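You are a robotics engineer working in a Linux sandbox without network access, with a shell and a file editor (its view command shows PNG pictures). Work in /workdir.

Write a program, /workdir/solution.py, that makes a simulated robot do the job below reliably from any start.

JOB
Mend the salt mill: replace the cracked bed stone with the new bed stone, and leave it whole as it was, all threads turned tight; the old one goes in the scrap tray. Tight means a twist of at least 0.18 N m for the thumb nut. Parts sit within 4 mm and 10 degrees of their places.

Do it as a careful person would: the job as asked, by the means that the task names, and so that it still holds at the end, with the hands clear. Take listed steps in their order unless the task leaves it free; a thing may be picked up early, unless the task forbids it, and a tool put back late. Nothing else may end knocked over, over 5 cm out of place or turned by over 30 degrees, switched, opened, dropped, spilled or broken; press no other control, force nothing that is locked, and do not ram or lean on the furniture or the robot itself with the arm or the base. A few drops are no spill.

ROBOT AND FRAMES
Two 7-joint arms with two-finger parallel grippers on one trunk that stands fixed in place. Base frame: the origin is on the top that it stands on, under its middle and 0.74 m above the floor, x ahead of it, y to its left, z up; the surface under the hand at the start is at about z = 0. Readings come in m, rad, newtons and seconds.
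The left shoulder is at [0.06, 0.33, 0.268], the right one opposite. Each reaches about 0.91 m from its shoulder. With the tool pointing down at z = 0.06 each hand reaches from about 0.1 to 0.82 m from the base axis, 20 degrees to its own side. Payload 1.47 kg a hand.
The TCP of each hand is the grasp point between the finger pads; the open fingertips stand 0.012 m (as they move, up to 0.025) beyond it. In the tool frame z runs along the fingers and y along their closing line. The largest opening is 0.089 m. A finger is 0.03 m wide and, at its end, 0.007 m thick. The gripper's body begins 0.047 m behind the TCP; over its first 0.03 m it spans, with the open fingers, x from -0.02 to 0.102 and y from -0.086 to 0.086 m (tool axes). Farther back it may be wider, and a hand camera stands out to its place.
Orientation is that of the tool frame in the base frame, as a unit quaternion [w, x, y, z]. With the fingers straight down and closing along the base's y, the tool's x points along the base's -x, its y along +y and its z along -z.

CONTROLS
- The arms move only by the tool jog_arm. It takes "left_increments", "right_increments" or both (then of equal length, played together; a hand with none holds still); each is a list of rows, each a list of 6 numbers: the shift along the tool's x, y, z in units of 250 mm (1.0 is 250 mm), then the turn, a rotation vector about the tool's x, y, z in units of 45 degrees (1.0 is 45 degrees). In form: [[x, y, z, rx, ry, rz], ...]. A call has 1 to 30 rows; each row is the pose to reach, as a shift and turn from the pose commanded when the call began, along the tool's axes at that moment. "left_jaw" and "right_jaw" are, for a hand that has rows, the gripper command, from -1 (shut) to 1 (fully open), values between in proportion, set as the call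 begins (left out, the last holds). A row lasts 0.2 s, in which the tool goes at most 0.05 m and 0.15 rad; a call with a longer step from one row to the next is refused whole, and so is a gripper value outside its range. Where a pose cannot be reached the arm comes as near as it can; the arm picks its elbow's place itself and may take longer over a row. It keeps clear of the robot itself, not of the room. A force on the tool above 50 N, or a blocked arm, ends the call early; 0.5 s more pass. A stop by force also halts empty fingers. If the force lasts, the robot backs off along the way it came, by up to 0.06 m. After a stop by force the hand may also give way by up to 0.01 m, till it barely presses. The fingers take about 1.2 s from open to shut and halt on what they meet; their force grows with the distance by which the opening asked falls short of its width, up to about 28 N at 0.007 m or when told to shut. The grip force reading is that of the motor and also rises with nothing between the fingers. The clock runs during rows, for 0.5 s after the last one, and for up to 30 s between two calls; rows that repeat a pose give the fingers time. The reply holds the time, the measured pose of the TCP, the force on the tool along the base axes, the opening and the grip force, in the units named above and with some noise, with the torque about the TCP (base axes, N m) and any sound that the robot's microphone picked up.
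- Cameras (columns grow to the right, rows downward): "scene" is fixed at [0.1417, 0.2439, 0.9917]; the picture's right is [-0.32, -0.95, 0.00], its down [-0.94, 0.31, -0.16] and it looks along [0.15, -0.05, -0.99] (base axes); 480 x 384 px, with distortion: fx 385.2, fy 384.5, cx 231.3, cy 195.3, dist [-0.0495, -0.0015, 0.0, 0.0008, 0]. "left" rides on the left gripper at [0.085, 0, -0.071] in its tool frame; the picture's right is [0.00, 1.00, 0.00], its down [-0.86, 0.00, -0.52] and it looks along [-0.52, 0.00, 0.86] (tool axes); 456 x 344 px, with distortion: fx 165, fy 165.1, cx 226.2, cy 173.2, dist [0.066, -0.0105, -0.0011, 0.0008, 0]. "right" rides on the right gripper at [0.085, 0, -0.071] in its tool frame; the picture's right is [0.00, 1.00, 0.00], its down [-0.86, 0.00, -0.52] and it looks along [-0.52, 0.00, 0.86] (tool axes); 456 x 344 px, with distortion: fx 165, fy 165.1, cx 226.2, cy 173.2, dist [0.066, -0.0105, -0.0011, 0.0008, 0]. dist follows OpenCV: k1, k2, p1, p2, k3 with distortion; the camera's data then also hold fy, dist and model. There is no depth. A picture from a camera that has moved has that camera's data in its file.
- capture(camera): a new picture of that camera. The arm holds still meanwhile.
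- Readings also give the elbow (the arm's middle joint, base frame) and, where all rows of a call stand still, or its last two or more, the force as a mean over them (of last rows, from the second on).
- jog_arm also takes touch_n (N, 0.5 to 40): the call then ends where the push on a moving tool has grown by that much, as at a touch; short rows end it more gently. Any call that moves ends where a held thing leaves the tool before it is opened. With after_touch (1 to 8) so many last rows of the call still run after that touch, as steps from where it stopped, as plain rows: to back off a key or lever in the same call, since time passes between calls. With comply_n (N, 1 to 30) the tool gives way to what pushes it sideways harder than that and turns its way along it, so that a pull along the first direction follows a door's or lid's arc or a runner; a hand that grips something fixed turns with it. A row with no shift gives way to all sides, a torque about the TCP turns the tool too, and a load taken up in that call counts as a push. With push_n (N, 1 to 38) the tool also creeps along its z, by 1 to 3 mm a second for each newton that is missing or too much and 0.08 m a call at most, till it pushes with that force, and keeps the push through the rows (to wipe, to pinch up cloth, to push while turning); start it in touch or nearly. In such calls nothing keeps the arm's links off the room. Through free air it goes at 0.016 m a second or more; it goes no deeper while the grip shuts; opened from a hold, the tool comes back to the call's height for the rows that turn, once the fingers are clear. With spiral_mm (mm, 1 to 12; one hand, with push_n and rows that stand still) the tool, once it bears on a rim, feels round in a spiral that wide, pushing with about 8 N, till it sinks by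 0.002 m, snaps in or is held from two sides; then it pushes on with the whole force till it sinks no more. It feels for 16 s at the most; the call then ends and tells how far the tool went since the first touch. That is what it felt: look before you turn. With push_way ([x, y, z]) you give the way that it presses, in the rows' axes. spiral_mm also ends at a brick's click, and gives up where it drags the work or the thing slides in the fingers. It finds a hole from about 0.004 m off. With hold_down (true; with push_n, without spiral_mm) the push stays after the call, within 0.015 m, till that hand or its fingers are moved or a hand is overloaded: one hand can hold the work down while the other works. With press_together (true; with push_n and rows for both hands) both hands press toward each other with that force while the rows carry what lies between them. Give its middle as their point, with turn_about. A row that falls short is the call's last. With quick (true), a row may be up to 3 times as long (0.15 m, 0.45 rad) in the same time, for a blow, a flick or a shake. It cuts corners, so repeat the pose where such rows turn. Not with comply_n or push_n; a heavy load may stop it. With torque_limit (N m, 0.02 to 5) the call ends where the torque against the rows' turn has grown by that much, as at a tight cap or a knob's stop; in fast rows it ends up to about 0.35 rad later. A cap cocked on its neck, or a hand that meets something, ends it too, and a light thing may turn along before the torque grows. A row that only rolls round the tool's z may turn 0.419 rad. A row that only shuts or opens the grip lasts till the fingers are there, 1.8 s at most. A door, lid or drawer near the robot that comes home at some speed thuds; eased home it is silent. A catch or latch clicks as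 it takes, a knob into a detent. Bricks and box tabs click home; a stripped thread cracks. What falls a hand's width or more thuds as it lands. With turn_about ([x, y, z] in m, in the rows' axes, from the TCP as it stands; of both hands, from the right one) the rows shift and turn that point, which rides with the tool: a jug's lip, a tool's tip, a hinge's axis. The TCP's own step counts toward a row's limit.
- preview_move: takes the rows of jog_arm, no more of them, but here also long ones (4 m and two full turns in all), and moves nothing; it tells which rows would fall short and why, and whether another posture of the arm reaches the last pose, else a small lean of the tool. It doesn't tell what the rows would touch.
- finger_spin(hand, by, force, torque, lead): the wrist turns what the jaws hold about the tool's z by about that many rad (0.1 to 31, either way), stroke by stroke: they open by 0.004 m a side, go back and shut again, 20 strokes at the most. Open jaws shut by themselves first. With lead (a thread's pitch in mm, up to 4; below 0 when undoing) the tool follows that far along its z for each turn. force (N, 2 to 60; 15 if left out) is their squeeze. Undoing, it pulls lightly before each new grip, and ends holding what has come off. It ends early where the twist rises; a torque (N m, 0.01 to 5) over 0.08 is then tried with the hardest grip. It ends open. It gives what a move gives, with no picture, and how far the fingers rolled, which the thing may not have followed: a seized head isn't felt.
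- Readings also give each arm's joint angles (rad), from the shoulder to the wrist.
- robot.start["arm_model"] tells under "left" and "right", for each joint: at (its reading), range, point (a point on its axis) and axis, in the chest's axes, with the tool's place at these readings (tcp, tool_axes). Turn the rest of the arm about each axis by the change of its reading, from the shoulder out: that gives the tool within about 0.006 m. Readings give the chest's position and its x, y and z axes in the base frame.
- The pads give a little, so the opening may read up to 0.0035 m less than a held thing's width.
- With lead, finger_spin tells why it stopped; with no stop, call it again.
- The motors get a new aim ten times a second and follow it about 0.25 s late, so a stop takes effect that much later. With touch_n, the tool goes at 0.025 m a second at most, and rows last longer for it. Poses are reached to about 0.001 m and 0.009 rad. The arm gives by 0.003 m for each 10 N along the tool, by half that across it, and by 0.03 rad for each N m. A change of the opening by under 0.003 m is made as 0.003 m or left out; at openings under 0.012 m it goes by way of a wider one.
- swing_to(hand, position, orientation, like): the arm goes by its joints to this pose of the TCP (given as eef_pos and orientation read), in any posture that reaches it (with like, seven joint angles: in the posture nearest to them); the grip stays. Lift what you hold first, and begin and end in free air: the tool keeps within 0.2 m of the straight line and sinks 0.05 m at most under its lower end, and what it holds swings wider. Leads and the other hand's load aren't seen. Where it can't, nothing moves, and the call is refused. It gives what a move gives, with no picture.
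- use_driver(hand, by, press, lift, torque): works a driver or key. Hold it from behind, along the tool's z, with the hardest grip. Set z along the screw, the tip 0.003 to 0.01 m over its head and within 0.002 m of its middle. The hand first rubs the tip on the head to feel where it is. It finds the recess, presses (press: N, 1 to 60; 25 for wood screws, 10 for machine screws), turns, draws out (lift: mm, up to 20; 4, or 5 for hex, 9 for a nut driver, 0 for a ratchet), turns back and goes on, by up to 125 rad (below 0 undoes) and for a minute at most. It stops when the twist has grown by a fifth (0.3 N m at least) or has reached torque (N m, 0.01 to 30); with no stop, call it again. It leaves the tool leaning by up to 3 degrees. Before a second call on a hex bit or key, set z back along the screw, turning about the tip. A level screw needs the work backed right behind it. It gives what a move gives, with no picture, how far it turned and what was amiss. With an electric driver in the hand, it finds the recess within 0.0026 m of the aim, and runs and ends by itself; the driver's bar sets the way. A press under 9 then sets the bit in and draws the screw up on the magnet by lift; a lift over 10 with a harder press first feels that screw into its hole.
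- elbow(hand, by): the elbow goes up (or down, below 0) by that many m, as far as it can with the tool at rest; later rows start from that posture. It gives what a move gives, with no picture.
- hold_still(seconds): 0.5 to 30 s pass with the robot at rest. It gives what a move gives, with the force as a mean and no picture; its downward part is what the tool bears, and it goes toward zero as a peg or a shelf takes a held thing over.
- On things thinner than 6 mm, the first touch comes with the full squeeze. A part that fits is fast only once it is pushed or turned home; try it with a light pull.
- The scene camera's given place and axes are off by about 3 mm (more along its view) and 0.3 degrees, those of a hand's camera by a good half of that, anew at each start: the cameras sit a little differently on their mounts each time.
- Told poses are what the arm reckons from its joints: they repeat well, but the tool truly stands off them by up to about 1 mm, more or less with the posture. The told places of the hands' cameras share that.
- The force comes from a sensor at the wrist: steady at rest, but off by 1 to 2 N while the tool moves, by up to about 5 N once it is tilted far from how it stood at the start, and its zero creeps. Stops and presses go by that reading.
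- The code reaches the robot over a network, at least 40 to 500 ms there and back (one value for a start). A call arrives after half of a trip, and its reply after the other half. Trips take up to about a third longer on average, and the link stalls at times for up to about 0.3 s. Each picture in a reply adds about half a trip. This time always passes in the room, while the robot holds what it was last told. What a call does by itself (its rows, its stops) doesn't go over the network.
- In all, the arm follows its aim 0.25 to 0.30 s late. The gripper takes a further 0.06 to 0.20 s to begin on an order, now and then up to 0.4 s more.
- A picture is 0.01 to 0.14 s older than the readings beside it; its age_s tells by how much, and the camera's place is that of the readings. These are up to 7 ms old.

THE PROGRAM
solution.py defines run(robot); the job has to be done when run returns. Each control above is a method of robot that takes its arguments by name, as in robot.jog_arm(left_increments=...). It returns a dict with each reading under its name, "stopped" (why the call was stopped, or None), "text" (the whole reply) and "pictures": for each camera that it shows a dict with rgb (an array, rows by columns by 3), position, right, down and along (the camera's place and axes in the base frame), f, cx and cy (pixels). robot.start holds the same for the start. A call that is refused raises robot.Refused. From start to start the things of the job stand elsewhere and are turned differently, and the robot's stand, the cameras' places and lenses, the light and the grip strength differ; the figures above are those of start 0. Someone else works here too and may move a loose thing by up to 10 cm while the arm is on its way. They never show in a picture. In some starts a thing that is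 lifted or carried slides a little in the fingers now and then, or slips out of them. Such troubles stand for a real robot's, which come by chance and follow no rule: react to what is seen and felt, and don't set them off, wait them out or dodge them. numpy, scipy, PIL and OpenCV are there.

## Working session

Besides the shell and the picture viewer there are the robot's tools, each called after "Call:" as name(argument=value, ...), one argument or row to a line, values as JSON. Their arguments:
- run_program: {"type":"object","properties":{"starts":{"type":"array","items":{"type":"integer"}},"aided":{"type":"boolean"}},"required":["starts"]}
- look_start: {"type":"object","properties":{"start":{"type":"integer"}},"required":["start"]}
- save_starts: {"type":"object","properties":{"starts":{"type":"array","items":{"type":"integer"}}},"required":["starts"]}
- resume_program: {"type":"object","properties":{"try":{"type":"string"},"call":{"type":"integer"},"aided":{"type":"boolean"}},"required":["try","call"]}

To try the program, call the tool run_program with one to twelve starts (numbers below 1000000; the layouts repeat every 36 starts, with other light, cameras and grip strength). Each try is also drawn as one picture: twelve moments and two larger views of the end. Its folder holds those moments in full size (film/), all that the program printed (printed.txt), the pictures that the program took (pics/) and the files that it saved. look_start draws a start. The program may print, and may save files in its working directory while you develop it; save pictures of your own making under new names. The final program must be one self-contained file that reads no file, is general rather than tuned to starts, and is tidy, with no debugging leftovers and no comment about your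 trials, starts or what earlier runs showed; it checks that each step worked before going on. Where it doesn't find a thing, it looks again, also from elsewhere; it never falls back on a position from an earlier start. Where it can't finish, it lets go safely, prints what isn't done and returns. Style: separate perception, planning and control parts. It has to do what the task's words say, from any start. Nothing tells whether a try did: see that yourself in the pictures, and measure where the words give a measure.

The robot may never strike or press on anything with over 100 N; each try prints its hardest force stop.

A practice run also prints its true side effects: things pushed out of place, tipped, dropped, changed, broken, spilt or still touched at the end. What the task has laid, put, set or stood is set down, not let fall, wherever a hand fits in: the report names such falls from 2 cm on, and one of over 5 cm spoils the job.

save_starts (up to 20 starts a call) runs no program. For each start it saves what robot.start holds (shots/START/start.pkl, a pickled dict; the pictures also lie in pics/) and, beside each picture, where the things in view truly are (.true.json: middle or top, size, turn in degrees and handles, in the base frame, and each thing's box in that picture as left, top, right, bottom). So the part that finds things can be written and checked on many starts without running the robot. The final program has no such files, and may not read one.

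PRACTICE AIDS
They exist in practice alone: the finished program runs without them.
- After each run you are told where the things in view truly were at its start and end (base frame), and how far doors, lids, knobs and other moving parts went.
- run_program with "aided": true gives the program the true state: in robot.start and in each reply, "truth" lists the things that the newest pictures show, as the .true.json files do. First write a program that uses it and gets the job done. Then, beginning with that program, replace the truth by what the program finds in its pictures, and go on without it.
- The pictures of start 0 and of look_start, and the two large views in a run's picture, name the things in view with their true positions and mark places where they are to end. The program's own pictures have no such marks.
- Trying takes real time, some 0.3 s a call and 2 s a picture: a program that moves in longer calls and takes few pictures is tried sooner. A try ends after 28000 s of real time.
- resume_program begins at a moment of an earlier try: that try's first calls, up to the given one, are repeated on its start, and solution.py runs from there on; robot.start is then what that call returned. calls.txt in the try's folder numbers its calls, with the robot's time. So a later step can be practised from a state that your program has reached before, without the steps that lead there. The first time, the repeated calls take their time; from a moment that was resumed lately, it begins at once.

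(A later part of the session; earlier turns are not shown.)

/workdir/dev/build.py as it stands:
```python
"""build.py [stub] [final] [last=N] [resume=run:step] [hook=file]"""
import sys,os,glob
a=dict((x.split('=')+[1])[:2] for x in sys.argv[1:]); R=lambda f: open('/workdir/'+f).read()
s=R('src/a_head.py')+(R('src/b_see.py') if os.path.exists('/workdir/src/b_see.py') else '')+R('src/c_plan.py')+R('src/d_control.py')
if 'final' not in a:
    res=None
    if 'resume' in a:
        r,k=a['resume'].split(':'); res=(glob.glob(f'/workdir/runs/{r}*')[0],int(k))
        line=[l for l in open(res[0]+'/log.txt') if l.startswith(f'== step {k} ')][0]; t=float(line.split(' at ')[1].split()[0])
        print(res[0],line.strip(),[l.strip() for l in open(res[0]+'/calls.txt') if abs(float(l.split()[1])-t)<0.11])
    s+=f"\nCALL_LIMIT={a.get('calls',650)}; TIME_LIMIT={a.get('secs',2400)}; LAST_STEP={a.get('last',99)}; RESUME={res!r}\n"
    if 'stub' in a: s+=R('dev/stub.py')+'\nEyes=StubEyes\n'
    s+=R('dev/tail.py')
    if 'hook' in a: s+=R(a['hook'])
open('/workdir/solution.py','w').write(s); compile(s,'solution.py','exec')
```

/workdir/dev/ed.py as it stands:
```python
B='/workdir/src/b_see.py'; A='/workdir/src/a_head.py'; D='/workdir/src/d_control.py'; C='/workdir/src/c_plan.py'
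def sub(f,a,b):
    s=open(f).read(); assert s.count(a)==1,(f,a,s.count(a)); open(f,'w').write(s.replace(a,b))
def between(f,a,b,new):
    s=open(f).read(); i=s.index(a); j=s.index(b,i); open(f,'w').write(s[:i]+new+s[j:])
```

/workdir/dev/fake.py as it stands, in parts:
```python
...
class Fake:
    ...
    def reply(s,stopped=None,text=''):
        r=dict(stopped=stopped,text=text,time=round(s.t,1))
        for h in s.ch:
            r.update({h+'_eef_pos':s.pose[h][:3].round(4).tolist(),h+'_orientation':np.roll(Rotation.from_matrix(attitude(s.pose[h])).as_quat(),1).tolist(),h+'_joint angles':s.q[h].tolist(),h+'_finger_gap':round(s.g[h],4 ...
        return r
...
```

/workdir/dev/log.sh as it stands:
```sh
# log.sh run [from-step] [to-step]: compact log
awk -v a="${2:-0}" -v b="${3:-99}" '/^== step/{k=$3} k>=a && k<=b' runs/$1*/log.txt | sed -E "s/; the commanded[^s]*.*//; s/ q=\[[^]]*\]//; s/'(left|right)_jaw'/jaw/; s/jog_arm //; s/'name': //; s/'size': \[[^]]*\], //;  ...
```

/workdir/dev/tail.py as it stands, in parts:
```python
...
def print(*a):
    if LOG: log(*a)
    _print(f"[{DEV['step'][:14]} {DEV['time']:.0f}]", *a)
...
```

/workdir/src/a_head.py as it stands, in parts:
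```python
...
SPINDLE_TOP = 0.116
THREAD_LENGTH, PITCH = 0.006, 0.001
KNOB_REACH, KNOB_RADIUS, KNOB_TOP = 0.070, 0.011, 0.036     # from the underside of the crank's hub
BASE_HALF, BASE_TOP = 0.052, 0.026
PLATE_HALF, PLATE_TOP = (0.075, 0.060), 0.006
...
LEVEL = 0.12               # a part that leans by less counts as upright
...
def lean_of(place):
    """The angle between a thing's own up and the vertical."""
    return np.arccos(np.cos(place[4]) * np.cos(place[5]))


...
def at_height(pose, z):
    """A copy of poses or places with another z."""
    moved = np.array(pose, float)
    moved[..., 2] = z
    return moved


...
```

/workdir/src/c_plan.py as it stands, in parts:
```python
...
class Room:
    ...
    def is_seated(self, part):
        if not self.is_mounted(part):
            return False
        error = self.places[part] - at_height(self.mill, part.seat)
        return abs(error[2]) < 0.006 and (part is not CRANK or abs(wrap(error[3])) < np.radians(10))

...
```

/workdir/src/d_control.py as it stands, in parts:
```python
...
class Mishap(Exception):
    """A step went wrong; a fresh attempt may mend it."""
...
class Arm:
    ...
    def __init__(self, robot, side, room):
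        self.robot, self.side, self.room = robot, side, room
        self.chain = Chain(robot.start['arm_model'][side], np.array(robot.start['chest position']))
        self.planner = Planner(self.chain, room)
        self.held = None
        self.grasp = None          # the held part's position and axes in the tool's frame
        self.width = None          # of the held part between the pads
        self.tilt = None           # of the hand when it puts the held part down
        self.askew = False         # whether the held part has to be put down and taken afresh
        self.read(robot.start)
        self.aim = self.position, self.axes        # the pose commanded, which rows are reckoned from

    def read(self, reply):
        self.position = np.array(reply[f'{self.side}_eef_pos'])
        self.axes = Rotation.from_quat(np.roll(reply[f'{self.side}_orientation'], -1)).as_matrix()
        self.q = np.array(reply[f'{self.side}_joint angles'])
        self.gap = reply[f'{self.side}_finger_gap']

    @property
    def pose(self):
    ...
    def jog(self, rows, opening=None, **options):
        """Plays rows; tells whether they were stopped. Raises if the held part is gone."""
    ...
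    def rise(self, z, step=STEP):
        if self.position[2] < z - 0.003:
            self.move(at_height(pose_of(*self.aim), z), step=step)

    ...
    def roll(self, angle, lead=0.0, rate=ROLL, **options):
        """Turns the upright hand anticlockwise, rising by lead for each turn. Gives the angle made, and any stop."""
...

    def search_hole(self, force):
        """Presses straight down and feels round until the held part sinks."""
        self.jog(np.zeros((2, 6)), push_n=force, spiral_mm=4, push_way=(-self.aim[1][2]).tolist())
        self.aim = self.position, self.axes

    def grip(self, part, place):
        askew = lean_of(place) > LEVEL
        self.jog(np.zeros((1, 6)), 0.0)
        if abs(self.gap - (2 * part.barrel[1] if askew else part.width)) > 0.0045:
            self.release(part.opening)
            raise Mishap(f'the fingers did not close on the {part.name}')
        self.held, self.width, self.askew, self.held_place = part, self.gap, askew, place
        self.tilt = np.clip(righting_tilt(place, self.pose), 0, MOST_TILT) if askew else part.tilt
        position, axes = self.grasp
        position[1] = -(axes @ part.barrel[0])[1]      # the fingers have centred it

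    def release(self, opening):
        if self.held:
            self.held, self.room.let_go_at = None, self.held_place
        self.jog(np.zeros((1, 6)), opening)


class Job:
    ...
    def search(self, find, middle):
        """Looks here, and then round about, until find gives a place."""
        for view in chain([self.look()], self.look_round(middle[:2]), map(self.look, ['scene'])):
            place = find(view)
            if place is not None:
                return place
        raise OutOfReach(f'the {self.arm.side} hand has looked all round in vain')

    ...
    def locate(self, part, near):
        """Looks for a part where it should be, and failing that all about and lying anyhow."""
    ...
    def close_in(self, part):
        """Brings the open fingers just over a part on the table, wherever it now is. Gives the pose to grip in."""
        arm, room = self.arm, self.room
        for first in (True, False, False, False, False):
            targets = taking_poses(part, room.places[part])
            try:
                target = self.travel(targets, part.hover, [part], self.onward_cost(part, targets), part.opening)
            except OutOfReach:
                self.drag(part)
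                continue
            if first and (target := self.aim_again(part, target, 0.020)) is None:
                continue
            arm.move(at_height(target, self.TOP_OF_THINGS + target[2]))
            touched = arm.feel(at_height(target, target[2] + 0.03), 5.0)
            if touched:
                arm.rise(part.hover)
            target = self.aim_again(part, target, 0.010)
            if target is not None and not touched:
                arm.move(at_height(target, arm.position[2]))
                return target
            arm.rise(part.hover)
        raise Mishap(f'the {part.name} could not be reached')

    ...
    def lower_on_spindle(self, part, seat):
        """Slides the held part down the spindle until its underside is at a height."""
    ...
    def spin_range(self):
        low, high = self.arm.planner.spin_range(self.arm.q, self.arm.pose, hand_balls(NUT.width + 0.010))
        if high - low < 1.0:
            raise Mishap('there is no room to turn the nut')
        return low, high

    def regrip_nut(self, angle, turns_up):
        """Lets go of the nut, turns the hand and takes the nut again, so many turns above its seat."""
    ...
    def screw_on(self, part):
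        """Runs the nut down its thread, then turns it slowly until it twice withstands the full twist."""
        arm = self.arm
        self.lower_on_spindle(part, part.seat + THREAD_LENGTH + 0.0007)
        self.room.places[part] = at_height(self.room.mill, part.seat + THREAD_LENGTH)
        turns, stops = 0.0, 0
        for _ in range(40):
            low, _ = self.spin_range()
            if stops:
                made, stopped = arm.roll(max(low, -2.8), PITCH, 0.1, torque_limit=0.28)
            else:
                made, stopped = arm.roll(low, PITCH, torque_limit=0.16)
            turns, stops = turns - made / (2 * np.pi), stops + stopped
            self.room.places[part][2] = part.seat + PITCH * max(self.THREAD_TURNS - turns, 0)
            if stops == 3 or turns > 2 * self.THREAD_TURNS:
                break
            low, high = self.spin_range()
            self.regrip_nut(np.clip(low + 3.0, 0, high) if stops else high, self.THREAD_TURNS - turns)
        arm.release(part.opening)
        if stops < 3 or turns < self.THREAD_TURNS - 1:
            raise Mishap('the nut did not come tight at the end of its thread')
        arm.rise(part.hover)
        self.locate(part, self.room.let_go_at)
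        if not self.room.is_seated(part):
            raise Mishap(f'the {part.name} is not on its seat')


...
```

```bash
cd /workdir && python3 - <<'E'
exec(open('dev/ed.py').read())
sub(A,"THREAD_LENGTH, PITCH = 0.006, 0.001\n","THREAD_LENGTH, PITCH = 0.006, 0.001\nTIGHT = 0.18               # N m\n")
sub(D,"""        self.gap = reply[f'{self.side}_finger_gap']
""","""        self.gap = reply[f'{self.side}_finger_gap']
        self.twist = reply[f'{self.side}_wrist_torque'][2]
""")
sub(D,"""        self.tilt = None           # of the hand when it puts the held part down
""","""        self.tilt = None           # of the hand when it puts the held part down
        self.idle_twist = 0.0      # the wrist's torque about the vertical, as it read before the last grip
""")
sub(D,"""        askew = lean_of(place) > LEVEL
        self.jog(np.zeros((1, 6)), 0.0)
""","""        askew, self.idle_twist = lean_of(place) > LEVEL, self.twist
        self.jog(np.zeros((1, 6)), 0.0)
""")
sub(D,"""    def search_hole(self, force):""","""    def tighten(self, angle, twist):
        \"\"\"Turns clockwise in small steps, till the held part bears a twist at rest. Gives the angle made, and whether it does.\"\"\"
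        made = 0.0
        for _ in range(int(angle / 0.06) + 1):
            made += self.roll(-0.06, PITCH)[0]
            if self.twist - self.idle_twist > twist:
                return made, True
        return made, False

    def search_hole(self, force):""")
between(D,'''        """Runs the nut down its thread, then''','''        arm.rise(part.hover)
        self.locate(part, self.room.let_go_at)
        if not self.room.is_seated(part):
            raise Mishap(f'the {part.name} is not on its seat')


def run''','''        """Runs the nut down its thread: fast until it drags, slowly until it resists, then until the twist is measured."""
        arm = self.arm
        self.lower_on_spindle(part, part.seat + THREAD_LENGTH + 0.0007)
        self.room.places[part] = at_height(self.room.mill, part.seat + THREAD_LENGTH)
        strokes = [lambda low: arm.roll(low, PITCH, torque_limit=0.16),
                   lambda low: arm.roll(max(low, -2.8), PITCH, 0.1, torque_limit=0.28),
                   lambda low: arm.tighten(min(-low, 1.6), TIGHT + 0.06)]
        turns = 0.0
        for _ in range(40):
            made, ended = strokes[0](self.spin_range()[0])
            turns, strokes = turns - made / (2 * np.pi), strokes[ended:]
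            self.room.places[part][2] = part.seat + PITCH * max(self.THREAD_TURNS - turns, 0)
            if not strokes or turns > 1.5 * self.THREAD_TURNS:
                break
            low, high = self.spin_range()
            self.regrip_nut(high if len(strokes) == 3 else np.clip(low + 3.0, 0, high), self.THREAD_TURNS - turns)
        arm.release(part.opening)
        if strokes or turns < self.THREAD_TURNS - 1:
            raise Mishap('the nut did not come tight at the end of its thread')
''')
E
grep -h "torque_limit" runs/040_start1*/log.txt | wc -l; for s in 106 107 108 109 110 111; do python3 - runs/040_start$s/log.txt <<'E'
import sys,re
L=open(sys.argv[1]).read().split('== step 11')[1].split('\n'); tot=0; prev=None
for l in L:
    m=re.search(r"q=\[([^]]*)\]",l)
    if not m: continue
    q=float(m.group(1).split(',')[6])
    if 'torque_limit' in l: tot+=abs(q-prev)
    prev=q
print(sys.argv[1],round(tot/6.283,2))
E
done; python3 dev/build.py
```

```text
59
runs/040_start106/log.txt 6.38
runs/040_start107/log.txt 6.4
runs/040_start108/log.txt 6.46
runs/040_start109/log.txt 6.43
runs/040_start110/log.txt 5.6
runs/040_start111/log.txt 6.06
```

Call:
run_program(
  starts=[112,113,114,115,116,117],
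)

```text
start 112: the program ran to its end; ended at 519 s after 300 calls; force stops 0; side effects: none; picture: runs/044_start112/film.png
truly, at the start (base frame, m): new bed stone middle [0.266, 0.203, 0.01], turned -80.0 degrees; runner stone middle [0.24, 0.35, 0.056], turned -90.0 degrees; wooden hopper middle [0.24, 0.35, 0.057], turned -90.0 degrees; mill crank middle [0.24, 0.315, 0.106], turned -90.0 degrees; thumb nut middle [0.24, 0.35, 0.108], turned -90.0 degrees; leaflet middle [0.5, 0.202, 0.133], turned -79.0 degrees; herb crock middle [0.52, -0.22, 0.059], turned -90.0 degrees; scrap tray middle [0.198, -0.1, 0.01], turned -61.0 degrees
truly, at the end (base frame, m): new bed stone middle [0.24, 0.35, 0.036], turned -55.0 degrees; wooden hopper middle [0.24, 0.351, 0.057], turned -90.0 degrees; mill crank middle [0.24, 0.315, 0.105], turned -90.0 degrees; thumb nut middle [0.24, 0.35, 0.107], turned -55.0 degrees; cracked bed stone middle [0.198, -0.1, 0.014], turned -106.0 degrees; scrap top [0.198, -0.1, 0.004], turned -61.0 degrees; salt crock middle [0.52, 0.62, 0.059], turned -90.0 degrees; scrap tray middle [0.198, -0.1, 0.01], turned -61.0 degrees; leaflet middle [0.5, 0.202, 0.133], turned -79.0 degrees
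[take the hand  519] DONE at 519.2 s, real 599 s, cpu 31 s, calls 300

start 113: the program ran to its end; ended at 488 s after 283 calls; force stops 0; side effects: none; picture: runs/044_start113/film.png
truly, at the start (base frame, m): new bed stone middle [0.192, 0.111, 0.01], turned 15.0 degrees; runner stone middle [0.34, 0.25, 0.056], turned -90.0 degrees; wooden hopper middle [0.34, 0.25, 0.057], turned -90.0 degrees; mill crank middle [0.34, 0.215, 0.106], turned -90.0 degrees; thumb nut middle [0.34, 0.25, 0.108], turned -90.0 degrees; scrap top [0.334, -0.03, 0.004], turned -97.0 degrees; leaflet middle [0.581, 0.049, 0.133], turned -103.0 degrees; salt crock middle [0.62, 0.52, 0.059], turned -90.0 degrees; scrap tray middle [0.334, -0.03, 0.01], turned -97.0 degrees
truly, at the end (base frame, m): runner stone middle [0.34, 0.25, 0.056], turned -88.0 degrees; wooden hopper middle [0.34, 0.25, 0.057], turned -90.0 degrees; mill crank middle [0.34, 0.215, 0.105], turned -90.0 degrees; thumb nut middle [0.34, 0.25, 0.107], turned 79.0 degrees; cracked bed stone middle [0.333, -0.03, 0.014], turned -126.0 degrees; scrap top [0.334, -0.03, 0.004], turned -97.0 degrees; leaflet middle [0.581, 0.049, 0.133], turned -103.0 degrees; scrap tray middle [0.334, -0.03, 0.01], turned -97.0 degrees
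[take the hand  488] DONE at 488.1 s, real 557 s, cpu 25 s, calls 283

start 114: the program ran to its end; ended at 641 s after 338 calls; force stops 0; side effects: none; picture: runs/044_start114/film.png
truly, at the start (base frame, m): new bed stone middle [0.239, 0.147, 0.01], turned 146.0 degrees; runner stone middle [0.34, 0.25, 0.056], turned -90.0 degrees; wooden hopper middle [0.34, 0.25, 0.057], turned -90.0 degrees; mill crank middle [0.34, 0.215, 0.106], turned -90.0 degrees; thumb nut middle [0.34, 0.25, 0.108], turned -90.0 degrees; scrap top [0.421, -0.146, 0.004], turned -117.0 degrees; scrap tray middle [0.421, -0.146, 0.01], turned -117.0 degrees; leaflet middle [0.604, 0.213, 0.133], turned -97.0 degrees
truly, at the end (base frame, m): runner stone middle [0.341, 0.25, 0.056], turned -91.0 degrees; wooden hopper middle [0.341, 0.25, 0.057], turned -85.0 degrees; mill crank middle [0.34, 0.215, 0.105], turned -90.0 degrees; thumb nut middle [0.34, 0.25, 0.107], turned 151.0 degrees; cracked bed stone middle [0.421, -0.147, 0.014], turned -78.0 degrees; scrap top [0.421, -0.146, 0.004], turned -117.0 degrees; leaflet middle [0.604, 0.213, 0.133], turned -97.0 degrees
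[take the hoppe 191] Mishap: the hopper left the fingers.
[fit the crank 407] Mishap: the crank left the fingers.
[take the hand  641] DONE at 640.6 s, real 723 s, cpu 52 s, calls 338

start 115: the program ran to its end; ended at 485 s after 297 calls; force stops 0; side effects: none; picture: runs/044_start115/film.png
truly, at the start (base frame, m): new bed stone middle [0.178, -0.047, 0.01], turned -81.0 degrees; runner stone middle [0.29, 0.25, 0.056], turned -90.0 degrees; wooden hopper middle [0.29, 0.25, 0.057], turned -90.0 degrees; mill crank middle [0.29, 0.215, 0.106], turned -90.0 degrees; thumb nut middle [0.29, 0.25, 0.108], turned -90.0 degrees; scrap top [0.314, -0.053, 0.004], turned -95.0 degrees; leaflet middle [0.549, -0.008, 0.133], turned -104.0 degrees; scrap tray middle [0.314, -0.053, 0.01], turned -95.0 degrees; salt crock middle [0.57, 0.52, 0.059], turned -90.0 degrees
truly, at the end (base frame, m): runner stone middle [0.29, 0.25, 0.056], turned -89.0 degrees; wooden hopper middle [0.29, 0.251, 0.057], turned -85.0 degrees; mill crank middle [0.29, 0.215, 0.105], turned -90.0 degrees; thumb nut middle [0.29, 0.25, 0.107], turned 102.0 degrees; cracked bed stone middle [0.315, -0.054, 0.014], turned 171.0 degrees; scrap top [0.314, -0.053, 0.004], turned -95.0 degrees; scrap tray middle [0.314, -0.053, 0.01], turned -95.0 degrees; leaflet middle [0.549, -0.008, 0.133], turned -104.0 degrees
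[take the crank 131] Mishap: the crank left the fingers.
[take the hand  485] DONE at 484.9 s, real 561 s, cpu 31 s, calls 297

start 116: the program ran to its end; ended at 462 s after 288 calls; force stops 0; side effects: none; picture: runs/044_start116/film.png
truly, at the start (base frame, m): new bed stone middle [0.164, 0.149, 0.01], turned 104.0 degrees; runner stone middle [0.417, 0.219, 0.056], turned -135.0 degrees; wooden hopper middle [0.417, 0.219, 0.057], turned -135.0 degrees; mill crank middle [0.393, 0.195, 0.106], turned -135.0 degrees; thumb nut middle [0.417, 0.219, 0.108], turned -135.0 degrees; scrap top [0.316, 0.115, 0.004], turned 137.0 degrees; leaflet middle [0.547, -0.026, 0.133], turned -149.0 degrees; scrap tray middle [0.316, 0.115, 0.01], turned 137.0 degrees
truly, at the end (base frame, m): runner stone middle [0.417, 0.219, 0.056], turned -137.0 degrees; wooden hopper middle [0.417, 0.219, 0.057], turned -135.0 degrees; mill crank middle [0.393, 0.195, 0.105], turned -135.0 degrees; thumb nut middle [0.417, 0.219, 0.107], turned -20.0 degrees; cracked bed stone middle [0.316, 0.114, 0.014], turned -118.0 degrees; scrap top [0.316, 0.115, 0.004], turned 137.0 degrees; scrap tray middle [0.316, 0.115, 0.01], turned 137.0 degrees; leaflet middle [0.547, -0.026, 0.133], turned -149.0 degrees
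[take the hand  462] DONE at 461.5 s, real 540 s, cpu 28 s, calls 288

start 117: the program ran to its end; ended at 472 s after 284 calls; force stops 0; side effects: none; picture: runs/044_start117/film.png
truly, at the start (base frame, m): new bed stone middle [0.321, 0.2, 0.01], turned -67.0 degrees; runner stone middle [0.34, 0.35, 0.056], turned -90.0 degrees; wooden hopper middle [0.34, 0.35, 0.057], turned -90.0 degrees; mill crank middle [0.34, 0.315, 0.106], turned -90.0 degrees; thumb nut middle [0.34, 0.35, 0.108], turned -90.0 degrees; scrap top [0.247, -0.016, 0.004], turned -101.0 degrees; leaflet middle [0.513, 0.309, 0.133], turned -95.0 degrees; scrap tray middle [0.247, -0.016, 0.01], turned -101.0 degrees; salt crock middle [0.62, 0.62, 0.059], turned -90.0 degrees
truly, at the end (base frame, m): runner stone middle [0.34, 0.349, 0.056], turned -90.0 degrees; wooden hopper middle [0.34, 0.35, 0.057], turned -86.0 degrees; mill crank middle [0.34, 0.315, 0.105], turned -90.0 degrees; thumb nut middle [0.34, 0.35, 0.107], turned -9.0 degrees; cracked bed stone middle [0.246, -0.017, 0.014], turned -145.0 degrees; scrap top [0.247, -0.016, 0.004], turned -101.0 degrees; leaflet middle [0.513, 0.309, 0.133], turned -95.0 degrees
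[take the hand  472] DONE at 471.9 s, real 549 s, cpu 27 s, calls 284
```

```bash
cd /workdir; for s in 112 113 114 115 116 117; do echo "--- $s"; bash dev/log.sh 044_start$s 11 11 | tac | awk '/jaw: -1.0/{print; exit} {print}' | tac | grep -o "yaw=[-0-9]*\|Tz=[-0-9.]*" | paste -sd' ' | cut -c1-400; done; bash dev/log.sh 044_start114 4 4 | cut -c1-170
```

```text
--- 112
yaw=-103 Tz=0.02 yaw=-106 Tz=0.38 yaw=-107 Tz=0.01 yaw=-107 Tz=0.01
--- 113
yaw=165 Tz=0.0 yaw=162 Tz=0.15 yaw=158 Tz=0.08 yaw=155 Tz=0.2 yaw=152 Tz=0.39 yaw=151 Tz=0.0 yaw=151 Tz=0.0
--- 114
yaw=136 Tz=-0.01 yaw=133 Tz=0.23 yaw=133 Tz=-0.02 yaw=133 Tz=-0.02
--- 115
yaw=-66 Tz=0.01 yaw=-69 Tz=0.39 yaw=-69 Tz=0.01 yaw=-69 Tz=0.01
--- 116
yaw=175 Tz=-0.01 yaw=172 Tz=0.23 yaw=171 Tz=-0.01 yaw=171 Tz=-0.01
--- 117
yaw=177 Tz=0.02 yaw=174 Tz=0.26 yaw=174 Tz=0.01 yaw=174 Tz=0.0
== step 4 take the hopper off at 166.2 s, real 210 s, cpu 17 s, calls 84
   171.3 l n=18 {jaw: 1.0} p=[0.3414, 0.2511, 0.1762] yaw=-165 F=[0.0, 0.1, 0.1] Tz=0.0 g=0.0883
   172.8 l n=1  p=[0.3414, 0.2504, 0.1415] yaw=-165 F=[-0.6, 0.2, -0.1] Tz=0.0 g=0.0883
   176.4 l n=14 {'touch_n': 5.0} p=[0.3409, 0.2504, 0.0739] yaw=-165 F=[-0.2, 0.0, -0.2] Tz=0.0 g=0.0883
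   178.7 l n=1 {jaw: -1.0} p=[0.341, 0.2504, 0.0743] yaw=-165 F=[-0.3, 0.0, 0.4] Tz=0.01 g=0.0764
   181.4 l n=9  p=[0.3411, 0.2503, 0.1764] yaw=-165 F=[-0.5, -0.4, -0.7] Tz=0.0 g=0.0764
   184.9 l n=8  p=[0.3736, 0.0539, 0.1759] yaw=135 F=[-0.6, -0.2, -0.5] Tz=-0.01 g=0.0764
        view 9
      find_held hopper -> [373.8, 55.4, 128.3, -150.1, 0.0, 0.0] ev 0.69 0.0s
      is_bare -> True ev 0.00 0.0s
   187.2 l n=2  p=[0.3744, 0.0542, 0.1177] yaw=135 F=[-0.1, 0.2, -0.8] Tz=0.0 g=0.0764
   189.0 l n=16 {'touch_n': 3.0} p=[0.3737, 0.0546, 0.0906] yaw=135 F=[-0.1, -0.1, -0.1] Tz=0.01 g=0.0573 row 6 (left hand): the held thing left the tool
   191.3 l n=1 {jaw: 1.0} p=[0.3736, 0.0549, 0.0903] yaw=135 F=[-0.5, -0.1, -0.3] Tz=0.0 g=0.0888
Mishap: the hopper left the fingers.
   193.8 l n=8  p=[0.3735, 0.0544, 0.1677] yaw=135 F=[-0.5, -0.1, -0.4] Tz=-0.01 g=0.0888
   194.9 l n=1 {jaw: 1.0} p=[0.3732, 0.0544, 0.1671] yaw=135 F=[-0.3, 0.1, -0.2] Tz=-0.01 g=0.0888
        view 10
      find_fallen hopper -> [387.8, 69.5, 0.0, -150.0, 0.0, 0.0] ev 0.83 2.2s
   199.4 l n=1 {jaw: 1.0} p=[0.3881, 0.0696, 0.1761] yaw=135 F=[-0.3, -0.2, 0.0] Tz=0.0 g=0.0888
        view 11
      find_fallen hopper -> [388.0, 69.5, 0.0, -150.0, 0.0, 0.0] ev 0.81 2.1s
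   203.9 l n=2  p=[0.3883, 0.0695, 0.1181] yaw=135 F=[0.1, -0.5, 0.4] Tz=0.0 g=0.0888
   206.6 l n=9 {'touch_n': 5.0} p=[0.3879, 0.0696, 0.0779] yaw=135 F=[-0.5, -0.1, 0.3] Tz=0.0 g=0.0888
        view 12
      find_fallen hopper -> [387.7, 69.5, 0.0, -150.0, 0.0, 0.0] ev 0.73 1.5s
   209.7 l n=1  p=[0.388, 0.0695, 0.0782] yaw=135 F=[-0.5, 0.0, 0.3] Tz=0.0 g=0.0888
   212.0 l n=7 {'touch_n': 5.0} p=[0.3868, 0.0695, 0.0477] yaw=135 F=[-0.5, -0.3, 0.0] Tz=0.0 g=0.0888
   214.2 l n=1 {jaw: -1.0} p=[0.3875, 0.0696, 0.0484] yaw=135 F=[-0.4, -0.1, 0.3] Tz=-0.01 g=0.076
   216.1 l n=5  p=[0.3868, 0.0699, 0.1761] yaw=135 F=[-0.3, -0.3, -0.5] Tz=-0.01 g=0.076
   218.4 l n=2  p=[0.3371, 0.0419, 0.1749] yaw=135 F=[-0.3, -0.2, -0.4] Tz=0.0 g=0.076
        view 13
      find_held hopper -> [338.2, 42.6, 127.6, -150.0, 0.0, 0.0] ev 0.70 0.0s
      is_bare -> True ev 0.00 0.0s
   220.7 l n=2  p=[0.3375, 0.0429, 0.1173] yaw=135 F=[-0.2, -0.1, -0.4] Tz=0.01 g=0.076
   224.7 l n=16 {'touch_n': 3.0} p=[0.3375, 0.0419, 0.048] yaw=135 F=[-0.4, -0.1, -0.6] Tz=0.0 g=0.076 row 16 (left hand): TOUCH
   226.2 l n=1 {jaw: 1.0} p=[0.3375, 0.042, 0.0484] yaw=135 F=[-0.5, 0.0, 0.1] Tz=-0.01 g=0.0888
   227.7 l n=3  p=[0.3373, 0.0423, 0.1762] yaw=135 F=[-0.1, -0.1, 0.1] Tz=-0.01 g=0.0888
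```

View /workdir/runs/044_start114/film.png

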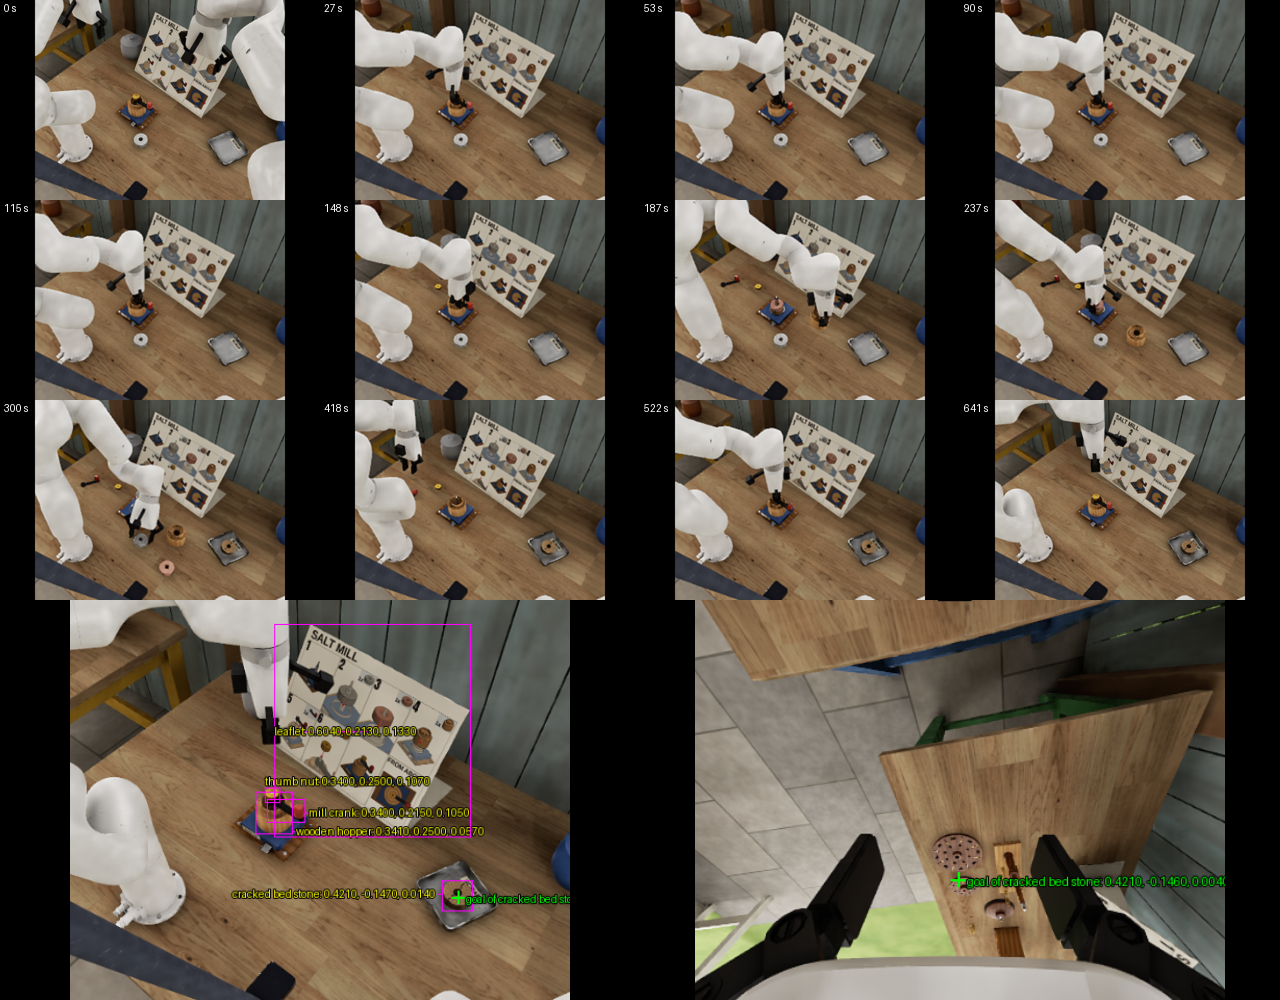

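Call:
run_program(
  starts=[118,119,120,121,122,123,124,125,126,127,128,129],
)

```text
start 118: the program ran to its end; ended at 520 s after 312 calls; force stops 0; side effects: none; picture: runs/045_start118/film.png
truly, at the start (base frame, m): new bed stone middle [0.178, 0.114, 0.01], turned -85.0 degrees; runner stone middle [0.417, 0.219, 0.056], turned -135.0 degrees; wooden hopper middle [0.417, 0.219, 0.057], turned -135.0 degrees; mill crank middle [0.393, 0.195, 0.106], turned -135.0 degrees; thumb nut middle [0.417, 0.219, 0.108], turned -135.0 degrees; scrap top [0.315, 0.043, 0.004], turned 156.0 degrees; leaflet middle [0.559, -0.036, 0.133], turned -141.0 degrees; scrap tray middle [0.315, 0.043, 0.01], turned 156.0 degrees
truly, at the end (base frame, m): runner stone middle [0.417, 0.219, 0.056], turned -134.0 degrees; wooden hopper middle [0.417, 0.22, 0.057], turned -134.0 degrees; mill crank middle [0.393, 0.195, 0.105], turned -135.0 degrees; thumb nut middle [0.417, 0.219, 0.107], turned -48.0 degrees; cracked bed stone middle [0.315, 0.043, 0.014], turned 169.0 degrees; scrap top [0.315, 0.043, 0.004], turned 156.0 degrees; scrap tray middle [0.315, 0.043, 0.01], turned 156.0 degrees; leaflet middle [0.559, -0.036, 0.133], turned -141.0 degrees
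[take the crank 146] Mishap: the crank left the fingers.
[take the runne 220] Mishap: the runner stone left the fingers.
[take the hand  520] DONE at 519.5 s, real 626 s, cpu 42 s, calls 312

start 119: the program ran to its end; ended at 628 s after 398 calls; force stops 0; side effects: none; picture: runs/045_start119/film.png
truly, at the start (base frame, m): new bed stone middle [0.168, -0.262, 0.01], turned 1.0 degrees; wooden hopper middle [0.134, 0.064, 0.057], turned -45.0 degrees; mill crank middle [0.159, 0.039, 0.106], turned -45.0 degrees; thumb nut middle [0.134, 0.064, 0.108], turned -45.0 degrees; scrap top [0.266, -0.096, 0.004], turned 27.0 degrees; leaflet middle [0.463, 0.109, 0.133], turned -40.0 degrees; herb crock middle [0.735, -0.141, 0.059], turned -45.0 degrees; scrap tray middle [0.266, -0.096, 0.01], turned 27.0 degrees
truly, at the end (base frame, m): runner stone middle [0.134, 0.064, 0.056], turned -44.0 degrees; wooden hopper middle [0.134, 0.063, 0.057], turned -46.0 degrees; mill crank middle [0.159, 0.039, 0.105], turned -45.0 degrees; thumb nut middle [0.134, 0.064, 0.107], turned 118.0 degrees; cracked bed stone middle [0.266, -0.097, 0.014], turned -48.0 degrees; scrap top [0.266, -0.096, 0.004], turned 27.0 degrees; scrap tray middle [0.266, -0.096, 0.01], turned 27.0 degrees; leaflet middle [0.463, 0.109, 0.133], turned -40.0 degrees
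[fit the new be 298] Mishap: the left arm has no clear way to where it is needed.
[fit the new be 338] Mishap: the left arm has to do the work on the mill.
[take the hand  628] DONE at 628.2 s, real 750 s, cpu 42 s, calls 398

start 120: the program ran to its end; ended at 546 s after 289 calls; force stops 0; side effects: none; picture: runs/045_start120/film.png
truly, at the start (base frame, m): new bed stone middle [0.155, 0.083, 0.01], turned -120.0 degrees; wooden hopper middle [0.24, 0.25, 0.057], turned -90.0 degrees; mill crank middle [0.24, 0.215, 0.106], turned -90.0 degrees; thumb nut middle [0.24, 0.25, 0.108], turned -90.0 degrees; scrap top [0.146, -0.042, 0.004], turned -173.0 degrees; leaflet middle [0.521, 0.098, 0.133], turned -85.0 degrees; salt crock middle [0.52, 0.52, 0.059], turned -90.0 degrees
truly, at the end (base frame, m): runner stone middle [0.241, 0.25, 0.056], turned -89.0 degrees; wooden hopper middle [0.241, 0.25, 0.057], turned -91.0 degrees; mill crank middle [0.24, 0.215, 0.105], turned -90.0 degrees; thumb nut middle [0.24, 0.25, 0.107], turned 76.0 degrees; cracked bed stone middle [0.146, -0.041, 0.014], turned 67.0 degrees; scrap top [0.146, -0.042, 0.004], turned -173.0 degrees; scrap tray middle [0.146, -0.042, 0.01], turned -173.0 degrees; leaflet middle [0.521, 0.098, 0.133], turned -85.0 degrees
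[take the hand  546] DONE at 545.7 s, real 650 s, cpu 31 s, calls 289

start 121: the program ran to its end; ended at 526 s after 286 calls; force stops 0; side effects: none; picture: runs/045_start121/film.png
truly, at the start (base frame, m): new bed stone middle [0.255, 0.176, 0.01], turned -27.0 degrees; runner stone middle [0.29, 0.3, 0.056], turned -90.0 degrees; wooden hopper middle [0.29, 0.3, 0.057], turned -90.0 degrees; mill crank middle [0.29, 0.265, 0.106], turned -90.0 degrees; thumb nut middle [0.29, 0.3, 0.108], turned -90.0 degrees; scrap top [0.191, -0.038, 0.004], turned -103.0 degrees; leaflet middle [0.514, 0.137, 0.133], turned -94.0 degrees; salt crock middle [0.57, 0.57, 0.059], turned -90.0 degrees; scrap tray middle [0.191, -0.038, 0.01], turned -103.0 degrees
truly, at the end (base frame, m): new bed stone middle [0.29, 0.301, 0.036], turned -21.0 degrees; runner stone middle [0.291, 0.3, 0.056], turned -90.0 degrees; wooden hopper middle [0.29, 0.3, 0.057], turned -90.0 degrees; mill crank middle [0.29, 0.265, 0.105], turned -90.0 degrees; thumb nut middle [0.29, 0.3, 0.107], turned -22.0 degrees; cracked bed stone middle [0.191, -0.038, 0.014], turned -29.0 degrees; scrap top [0.191, -0.038, 0.004], turned -103.0 degrees; scrap tray middle [0.191, -0.038, 0.01], turned -103.0 degrees; leaflet middle [0.514, 0.137, 0.133], turned -94.0 degrees
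[take the hand  526] DONE at 526.2 s, real 620 s, cpu 30 s, calls 286

start 122: the program ran to its end; ended at 495 s after 298 calls; force stops 0; side effects: none; picture: runs/045_start122/film.png
truly, at the start (base frame, m): new bed stone middle [0.281, -0.062, 0.01], turned -158.0 degrees; runner stone middle [0.34, 0.25, 0.056], turned -90.0 degrees; wooden hopper middle [0.34, 0.25, 0.057], turned -90.0 degrees; mill crank middle [0.34, 0.215, 0.106], turned -90.0 degrees; thumb nut middle [0.34, 0.25, 0.108], turned -90.0 degrees; scrap top [0.321, -0.182, 0.004], turned -89.0 degrees; leaflet middle [0.512, 0.045, 0.133], turned -89.0 degrees; salt crock middle [0.62, 0.52, 0.059], turned -90.0 degrees; scrap tray middle [0.321, -0.182, 0.01], turned -89.0 degrees
truly, at the end (base frame, m): runner stone middle [0.34, 0.25, 0.056], turned -88.0 degrees; wooden hopper middle [0.341, 0.25, 0.057], turned -90.0 degrees; mill crank middle [0.34, 0.215, 0.105], turned -90.0 degrees; thumb nut middle [0.34, 0.25, 0.107], turned 145.0 degrees; cracked bed stone middle [0.32, -0.183, 0.014], turned -119.0 degrees; scrap top [0.321, -0.182, 0.004], turned -89.0 degrees; leaflet middle [0.512, 0.045, 0.133], turned -89.0 degrees
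[screw the thum 379] Mishap: the thumb nut left the fingers.
[take the hand  495] DONE at 495.1 s, real 619 s, cpu 33 s, calls 298

start 123: the program ran to its end; ended at 448 s after 289 calls; force stops 0; side effects: none; picture: runs/045_start123/film.png
truly, at the start (base frame, m): new bed stone middle [0.25, 0.203, 0.01], turned -13.0 degrees; runner stone middle [0.34, 0.3, 0.056], turned -90.0 degrees; wooden hopper middle [0.34, 0.3, 0.057], turned -90.0 degrees; mill crank middle [0.34, 0.265, 0.106], turned -90.0 degrees; thumb nut middle [0.34, 0.3, 0.108], turned -90.0 degrees; scrap top [0.34, -0.027, 0.004], turned -105.0 degrees; scrap tray middle [0.34, -0.027, 0.01], turned -105.0 degrees; leaflet middle [0.578, 0.238, 0.133], turned -93.0 degrees
truly, at the end (base frame, m): runner stone middle [0.34, 0.3, 0.056], turned -89.0 degrees; wooden hopper middle [0.34, 0.3, 0.057], turned -90.0 degrees; mill crank middle [0.34, 0.265, 0.105], turned -90.0 degrees; thumb nut middle [0.34, 0.3, 0.107], turned 8.0 degrees; cracked bed stone middle [0.34, -0.027, 0.014], turned -120.0 degrees; scrap top [0.34, -0.027, 0.004], turned -105.0 degrees; leaflet middle [0.578, 0.238, 0.133], turned -93.0 degrees; scrap tray middle [0.34, -0.027, 0.01], turned -105.0 degrees
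[take the hand  448] DONE at 448.3 s, real 556 s, cpu 30 s, calls 289

start 124: the program ran to its end; ended at 502 s after 292 calls; force stops 0; side effects: none; picture: runs/045_start124/film.png
truly, at the start (base frame, m): new bed stone middle [0.069, -0.09, 0.01], turned 153.0 degrees; runner stone middle [0.19, 0.0, 0.056], turned -90.0 degrees; wooden hopper middle [0.19, 0.0, 0.057], turned -90.0 degrees; mill crank middle [0.19, -0.035, 0.106], turned -90.0 degrees; thumb nut middle [0.19, 0.0, 0.108], turned -90.0 degrees; scrap top [0.206, -0.207, 0.004], turned 17.0 degrees; leaflet middle [0.496, -0.274, 0.133], turned -89.0 degrees; scrap tray middle [0.206, -0.207, 0.01], turned 17.0 degrees; salt crock middle [0.47, 0.27, 0.059], turned -90.0 degrees
truly, at the end (base frame, m): runner stone middle [0.19, 0.0, 0.056], turned -90.0 degrees; wooden hopper middle [0.19, -0.001, 0.057], turned -90.0 degrees; mill crank middle [0.19, -0.035, 0.105], turned -90.0 degrees; thumb nut middle [0.19, 0.0, 0.107], turned -166.0 degrees; cracked bed stone middle [0.206, -0.208, 0.014], turned -37.0 degrees; scrap top [0.206, -0.207, 0.004], turned 17.0 degrees; scrap tray middle [0.206, -0.207, 0.01], turned 17.0 degrees; salt crock middle [0.47, 0.27, 0.059], turned -90.0 degrees
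[take the hand  502] DONE at 502.0 s, real 604 s, cpu 30 s, calls 292

start 125: the program ran to its end; ended at 467 s after 286 calls; force stops 0; side effects: none; picture: runs/045_start125/film.png
truly, at the start (base frame, m): new bed stone middle [0.192, 0.066, 0.01], turned 125.0 degrees; runner stone middle [0.29, 0.25, 0.056], turned -90.0 degrees; wooden hopper middle [0.29, 0.25, 0.057], turned -90.0 degrees; mill crank middle [0.29, 0.215, 0.106], turned -90.0 degrees; thumb nut middle [0.29, 0.25, 0.108], turned -90.0 degrees; scrap top [0.338, -0.172, 0.004], turned -107.0 degrees; leaflet middle [0.48, 0.191, 0.133], turned -80.0 degrees; scrap tray middle [0.338, -0.172, 0.01], turned -107.0 degrees; salt crock middle [0.57, 0.52, 0.059], turned -90.0 degrees
truly, at the end (base frame, m): new bed stone middle [0.289, 0.251, 0.036], turned -169.0 degrees; runner stone middle [0.29, 0.25, 0.056], turned -91.0 degrees; wooden hopper middle [0.29, 0.251, 0.057], turned -91.0 degrees; mill crank middle [0.29, 0.215, 0.105], turned -90.0 degrees; thumb nut middle [0.29, 0.25, 0.107], turned 158.0 degrees; leaflet middle [0.48, 0.191, 0.133], turned -80.0 degrees; scrap tray middle [0.338, -0.172, 0.01], turned -107.0 degrees
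[take the hand  467] DONE at 467.2 s, real 562 s, cpu 29 s, calls 286

start 126: the program ran to its end; ended at 479 s after 282 calls; force stops 0; side effects: none; picture: runs/045_start126/film.png
truly, at the start (base frame, m): new bed stone middle [0.456, 0.105, 0.01], turned 54.0 degrees; runner stone middle [0.34, 0.3, 0.056], turned -90.0 degrees; wooden hopper middle [0.34, 0.3, 0.057], turned -90.0 degrees; mill crank middle [0.34, 0.265, 0.106], turned -90.0 degrees; thumb nut middle [0.34, 0.3, 0.108], turned -90.0 degrees; scrap top [0.281, 0.017, 0.004], turned -105.0 degrees; salt crock middle [0.62, 0.57, 0.059], turned -90.0 degrees; leaflet middle [0.635, 0.264, 0.133], turned -85.0 degrees; scrap tray middle [0.281, 0.017, 0.01], turned -105.0 degrees
truly, at the end (base frame, m): runner stone middle [0.34, 0.3, 0.056], turned -90.0 degrees; wooden hopper middle [0.341, 0.299, 0.057], turned -90.0 degrees; mill crank middle [0.34, 0.265, 0.105], turned -90.0 degrees; thumb nut middle [0.34, 0.3, 0.107], turned -15.0 degrees; cracked bed stone middle [0.281, 0.017, 0.014], turned -119.0 degrees; scrap top [0.281, 0.017, 0.004], turned -105.0 degrees; leaflet middle [0.635, 0.264, 0.133], turned -85.0 degrees; scrap tray middle [0.281, 0.017, 0.01], turned -105.0 degrees
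[take the hand  479] DONE at 478.9 s, real 592 s, cpu 28 s, calls 282

start 127: the program ran to its end; ended at 741 s after 368 calls; force stops 0; side effects: none; picture: runs/045_start127/film.png
truly, at the start (base frame, m): new bed stone middle [0.213, 0.078, 0.01], turned 8.0 degrees; runner stone middle [0.34, 0.25, 0.056], turned -90.0 degrees; wooden hopper middle [0.34, 0.25, 0.057], turned -90.0 degrees; mill crank middle [0.34, 0.215, 0.106], turned -90.0 degrees; thumb nut middle [0.34, 0.25, 0.108], turned -90.0 degrees; scrap top [0.22, -0.111, 0.004], turned 4.0 degrees; leaflet middle [0.576, 0.13, 0.133], turned -92.0 degrees; scrap tray middle [0.22, -0.111, 0.01], turned 4.0 degrees; salt crock middle [0.62, 0.52, 0.059], turned -90.0 degrees
truly, at the end (base frame, m): new bed stone middle [0.213, 0.078, 0.01], turned 8.0 degrees; runner stone middle [0.34, 0.25, 0.056], turned -90.0 degrees; wooden hopper middle [0.45, 0.197, 0.039], turned -5.0 degrees; thumb nut middle [0.398, 0.416, 0.008], turned -43.0 degrees; cracked bed stone middle [0.34, 0.25, 0.036], turned -90.0 degrees; scrap top [0.22, -0.111, 0.004], turned 4.0 degrees; leaflet middle [0.577, 0.13, 0.133], turned -92.0 degrees; scrap tray middle [0.22, -0.111, 0.01], turned 4.0 degrees
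[take the hoppe 197] Mishap: the hopper left the fingers.
[take the hoppe 290] Mishap: the hopper could not be reached.
[take the hoppe 377] Mishap: the hopper could not be reached.
[take the hoppe 467] Mishap: the hopper could not be reached.
[take the hoppe 558] Mishap: the hopper could not be reached.
[take the hoppe 646] Mishap: the hopper could not be reached.
[take the hoppe 735] Mishap: the hopper could not be reached.
[take the hoppe 741] Not done: take the hopper off

start 128: the program ran to its end; ended at 494 s after 287 calls; force stops 0; side effects: none; picture: runs/045_start128/film.png
truly, at the start (base frame, m): new bed stone middle [0.322, 0.027, 0.01], turned -81.0 degrees; runner stone middle [0.417, 0.219, 0.056], turned -135.0 degrees; wooden hopper middle [0.417, 0.219, 0.057], turned -135.0 degrees; mill crank middle [0.393, 0.195, 0.106], turned -135.0 degrees; thumb nut middle [0.417, 0.219, 0.108], turned -135.0 degrees; scrap top [0.19, 0.193, 0.004], turned -84.0 degrees; leaflet middle [0.578, -0.006, 0.133], turned -145.0 degrees
truly, at the end (base frame, m): runner stone middle [0.417, 0.219, 0.056], turned -132.0 degrees; wooden hopper middle [0.417, 0.219, 0.057], turned -131.0 degrees; mill crank middle [0.393, 0.195, 0.105], turned -135.0 degrees; thumb nut middle [0.417, 0.219, 0.107], turned -11.0 degrees; cracked bed stone middle [0.188, 0.194, 0.014], turned -172.0 degrees; scrap top [0.19, 0.193, 0.004], turned -84.0 degrees; scrap tray middle [0.19, 0.193, 0.01], turned -84.0 degrees; leaflet middle [0.578, -0.006, 0.133], turned -145.0 degrees
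[take the hand  494] DONE at 493.8 s, real 590 s, cpu 27 s, calls 287

start 129: the program ran to its end; ended at 474 s after 294 calls; force stops 0; side effects: none; picture: runs/045_start129/film.png
truly, at the start (base frame, m): new bed stone middle [0.431, 0.066, 0.01], turned -168.0 degrees; runner stone middle [0.34, 0.25, 0.056], turned -90.0 degrees; wooden hopper middle [0.34, 0.25, 0.057], turned -90.0 degrees; mill crank middle [0.34, 0.215, 0.106], turned -90.0 degrees; thumb nut middle [0.34, 0.25, 0.108], turned -90.0 degrees; scrap top [0.4, -0.185, 0.004], turned -115.0 degrees; leaflet middle [0.628, 0.054, 0.133], turned -89.0 degrees; scrap tray middle [0.4, -0.185, 0.01], turned -115.0 degrees; salt crock middle [0.62, 0.52, 0.059], turned -90.0 degrees
truly, at the end (base frame, m): runner stone middle [0.34, 0.25, 0.056], turned -89.0 degrees; wooden hopper middle [0.34, 0.25, 0.057], turned -90.0 degrees; mill crank middle [0.34, 0.215, 0.105], turned -90.0 degrees; thumb nut middle [0.34, 0.25, 0.107], turned 9.0 degrees; cracked bed stone middle [0.399, -0.184, 0.014], turned -115.0 degrees; scrap top [0.4, -0.185, 0.004], turned -115.0 degrees; leaflet middle [0.628, 0.054, 0.133], turned -89.0 degrees
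[take the hand  474] DONE at 474.4 s, real 598 s, cpu 30 s, calls 294
```

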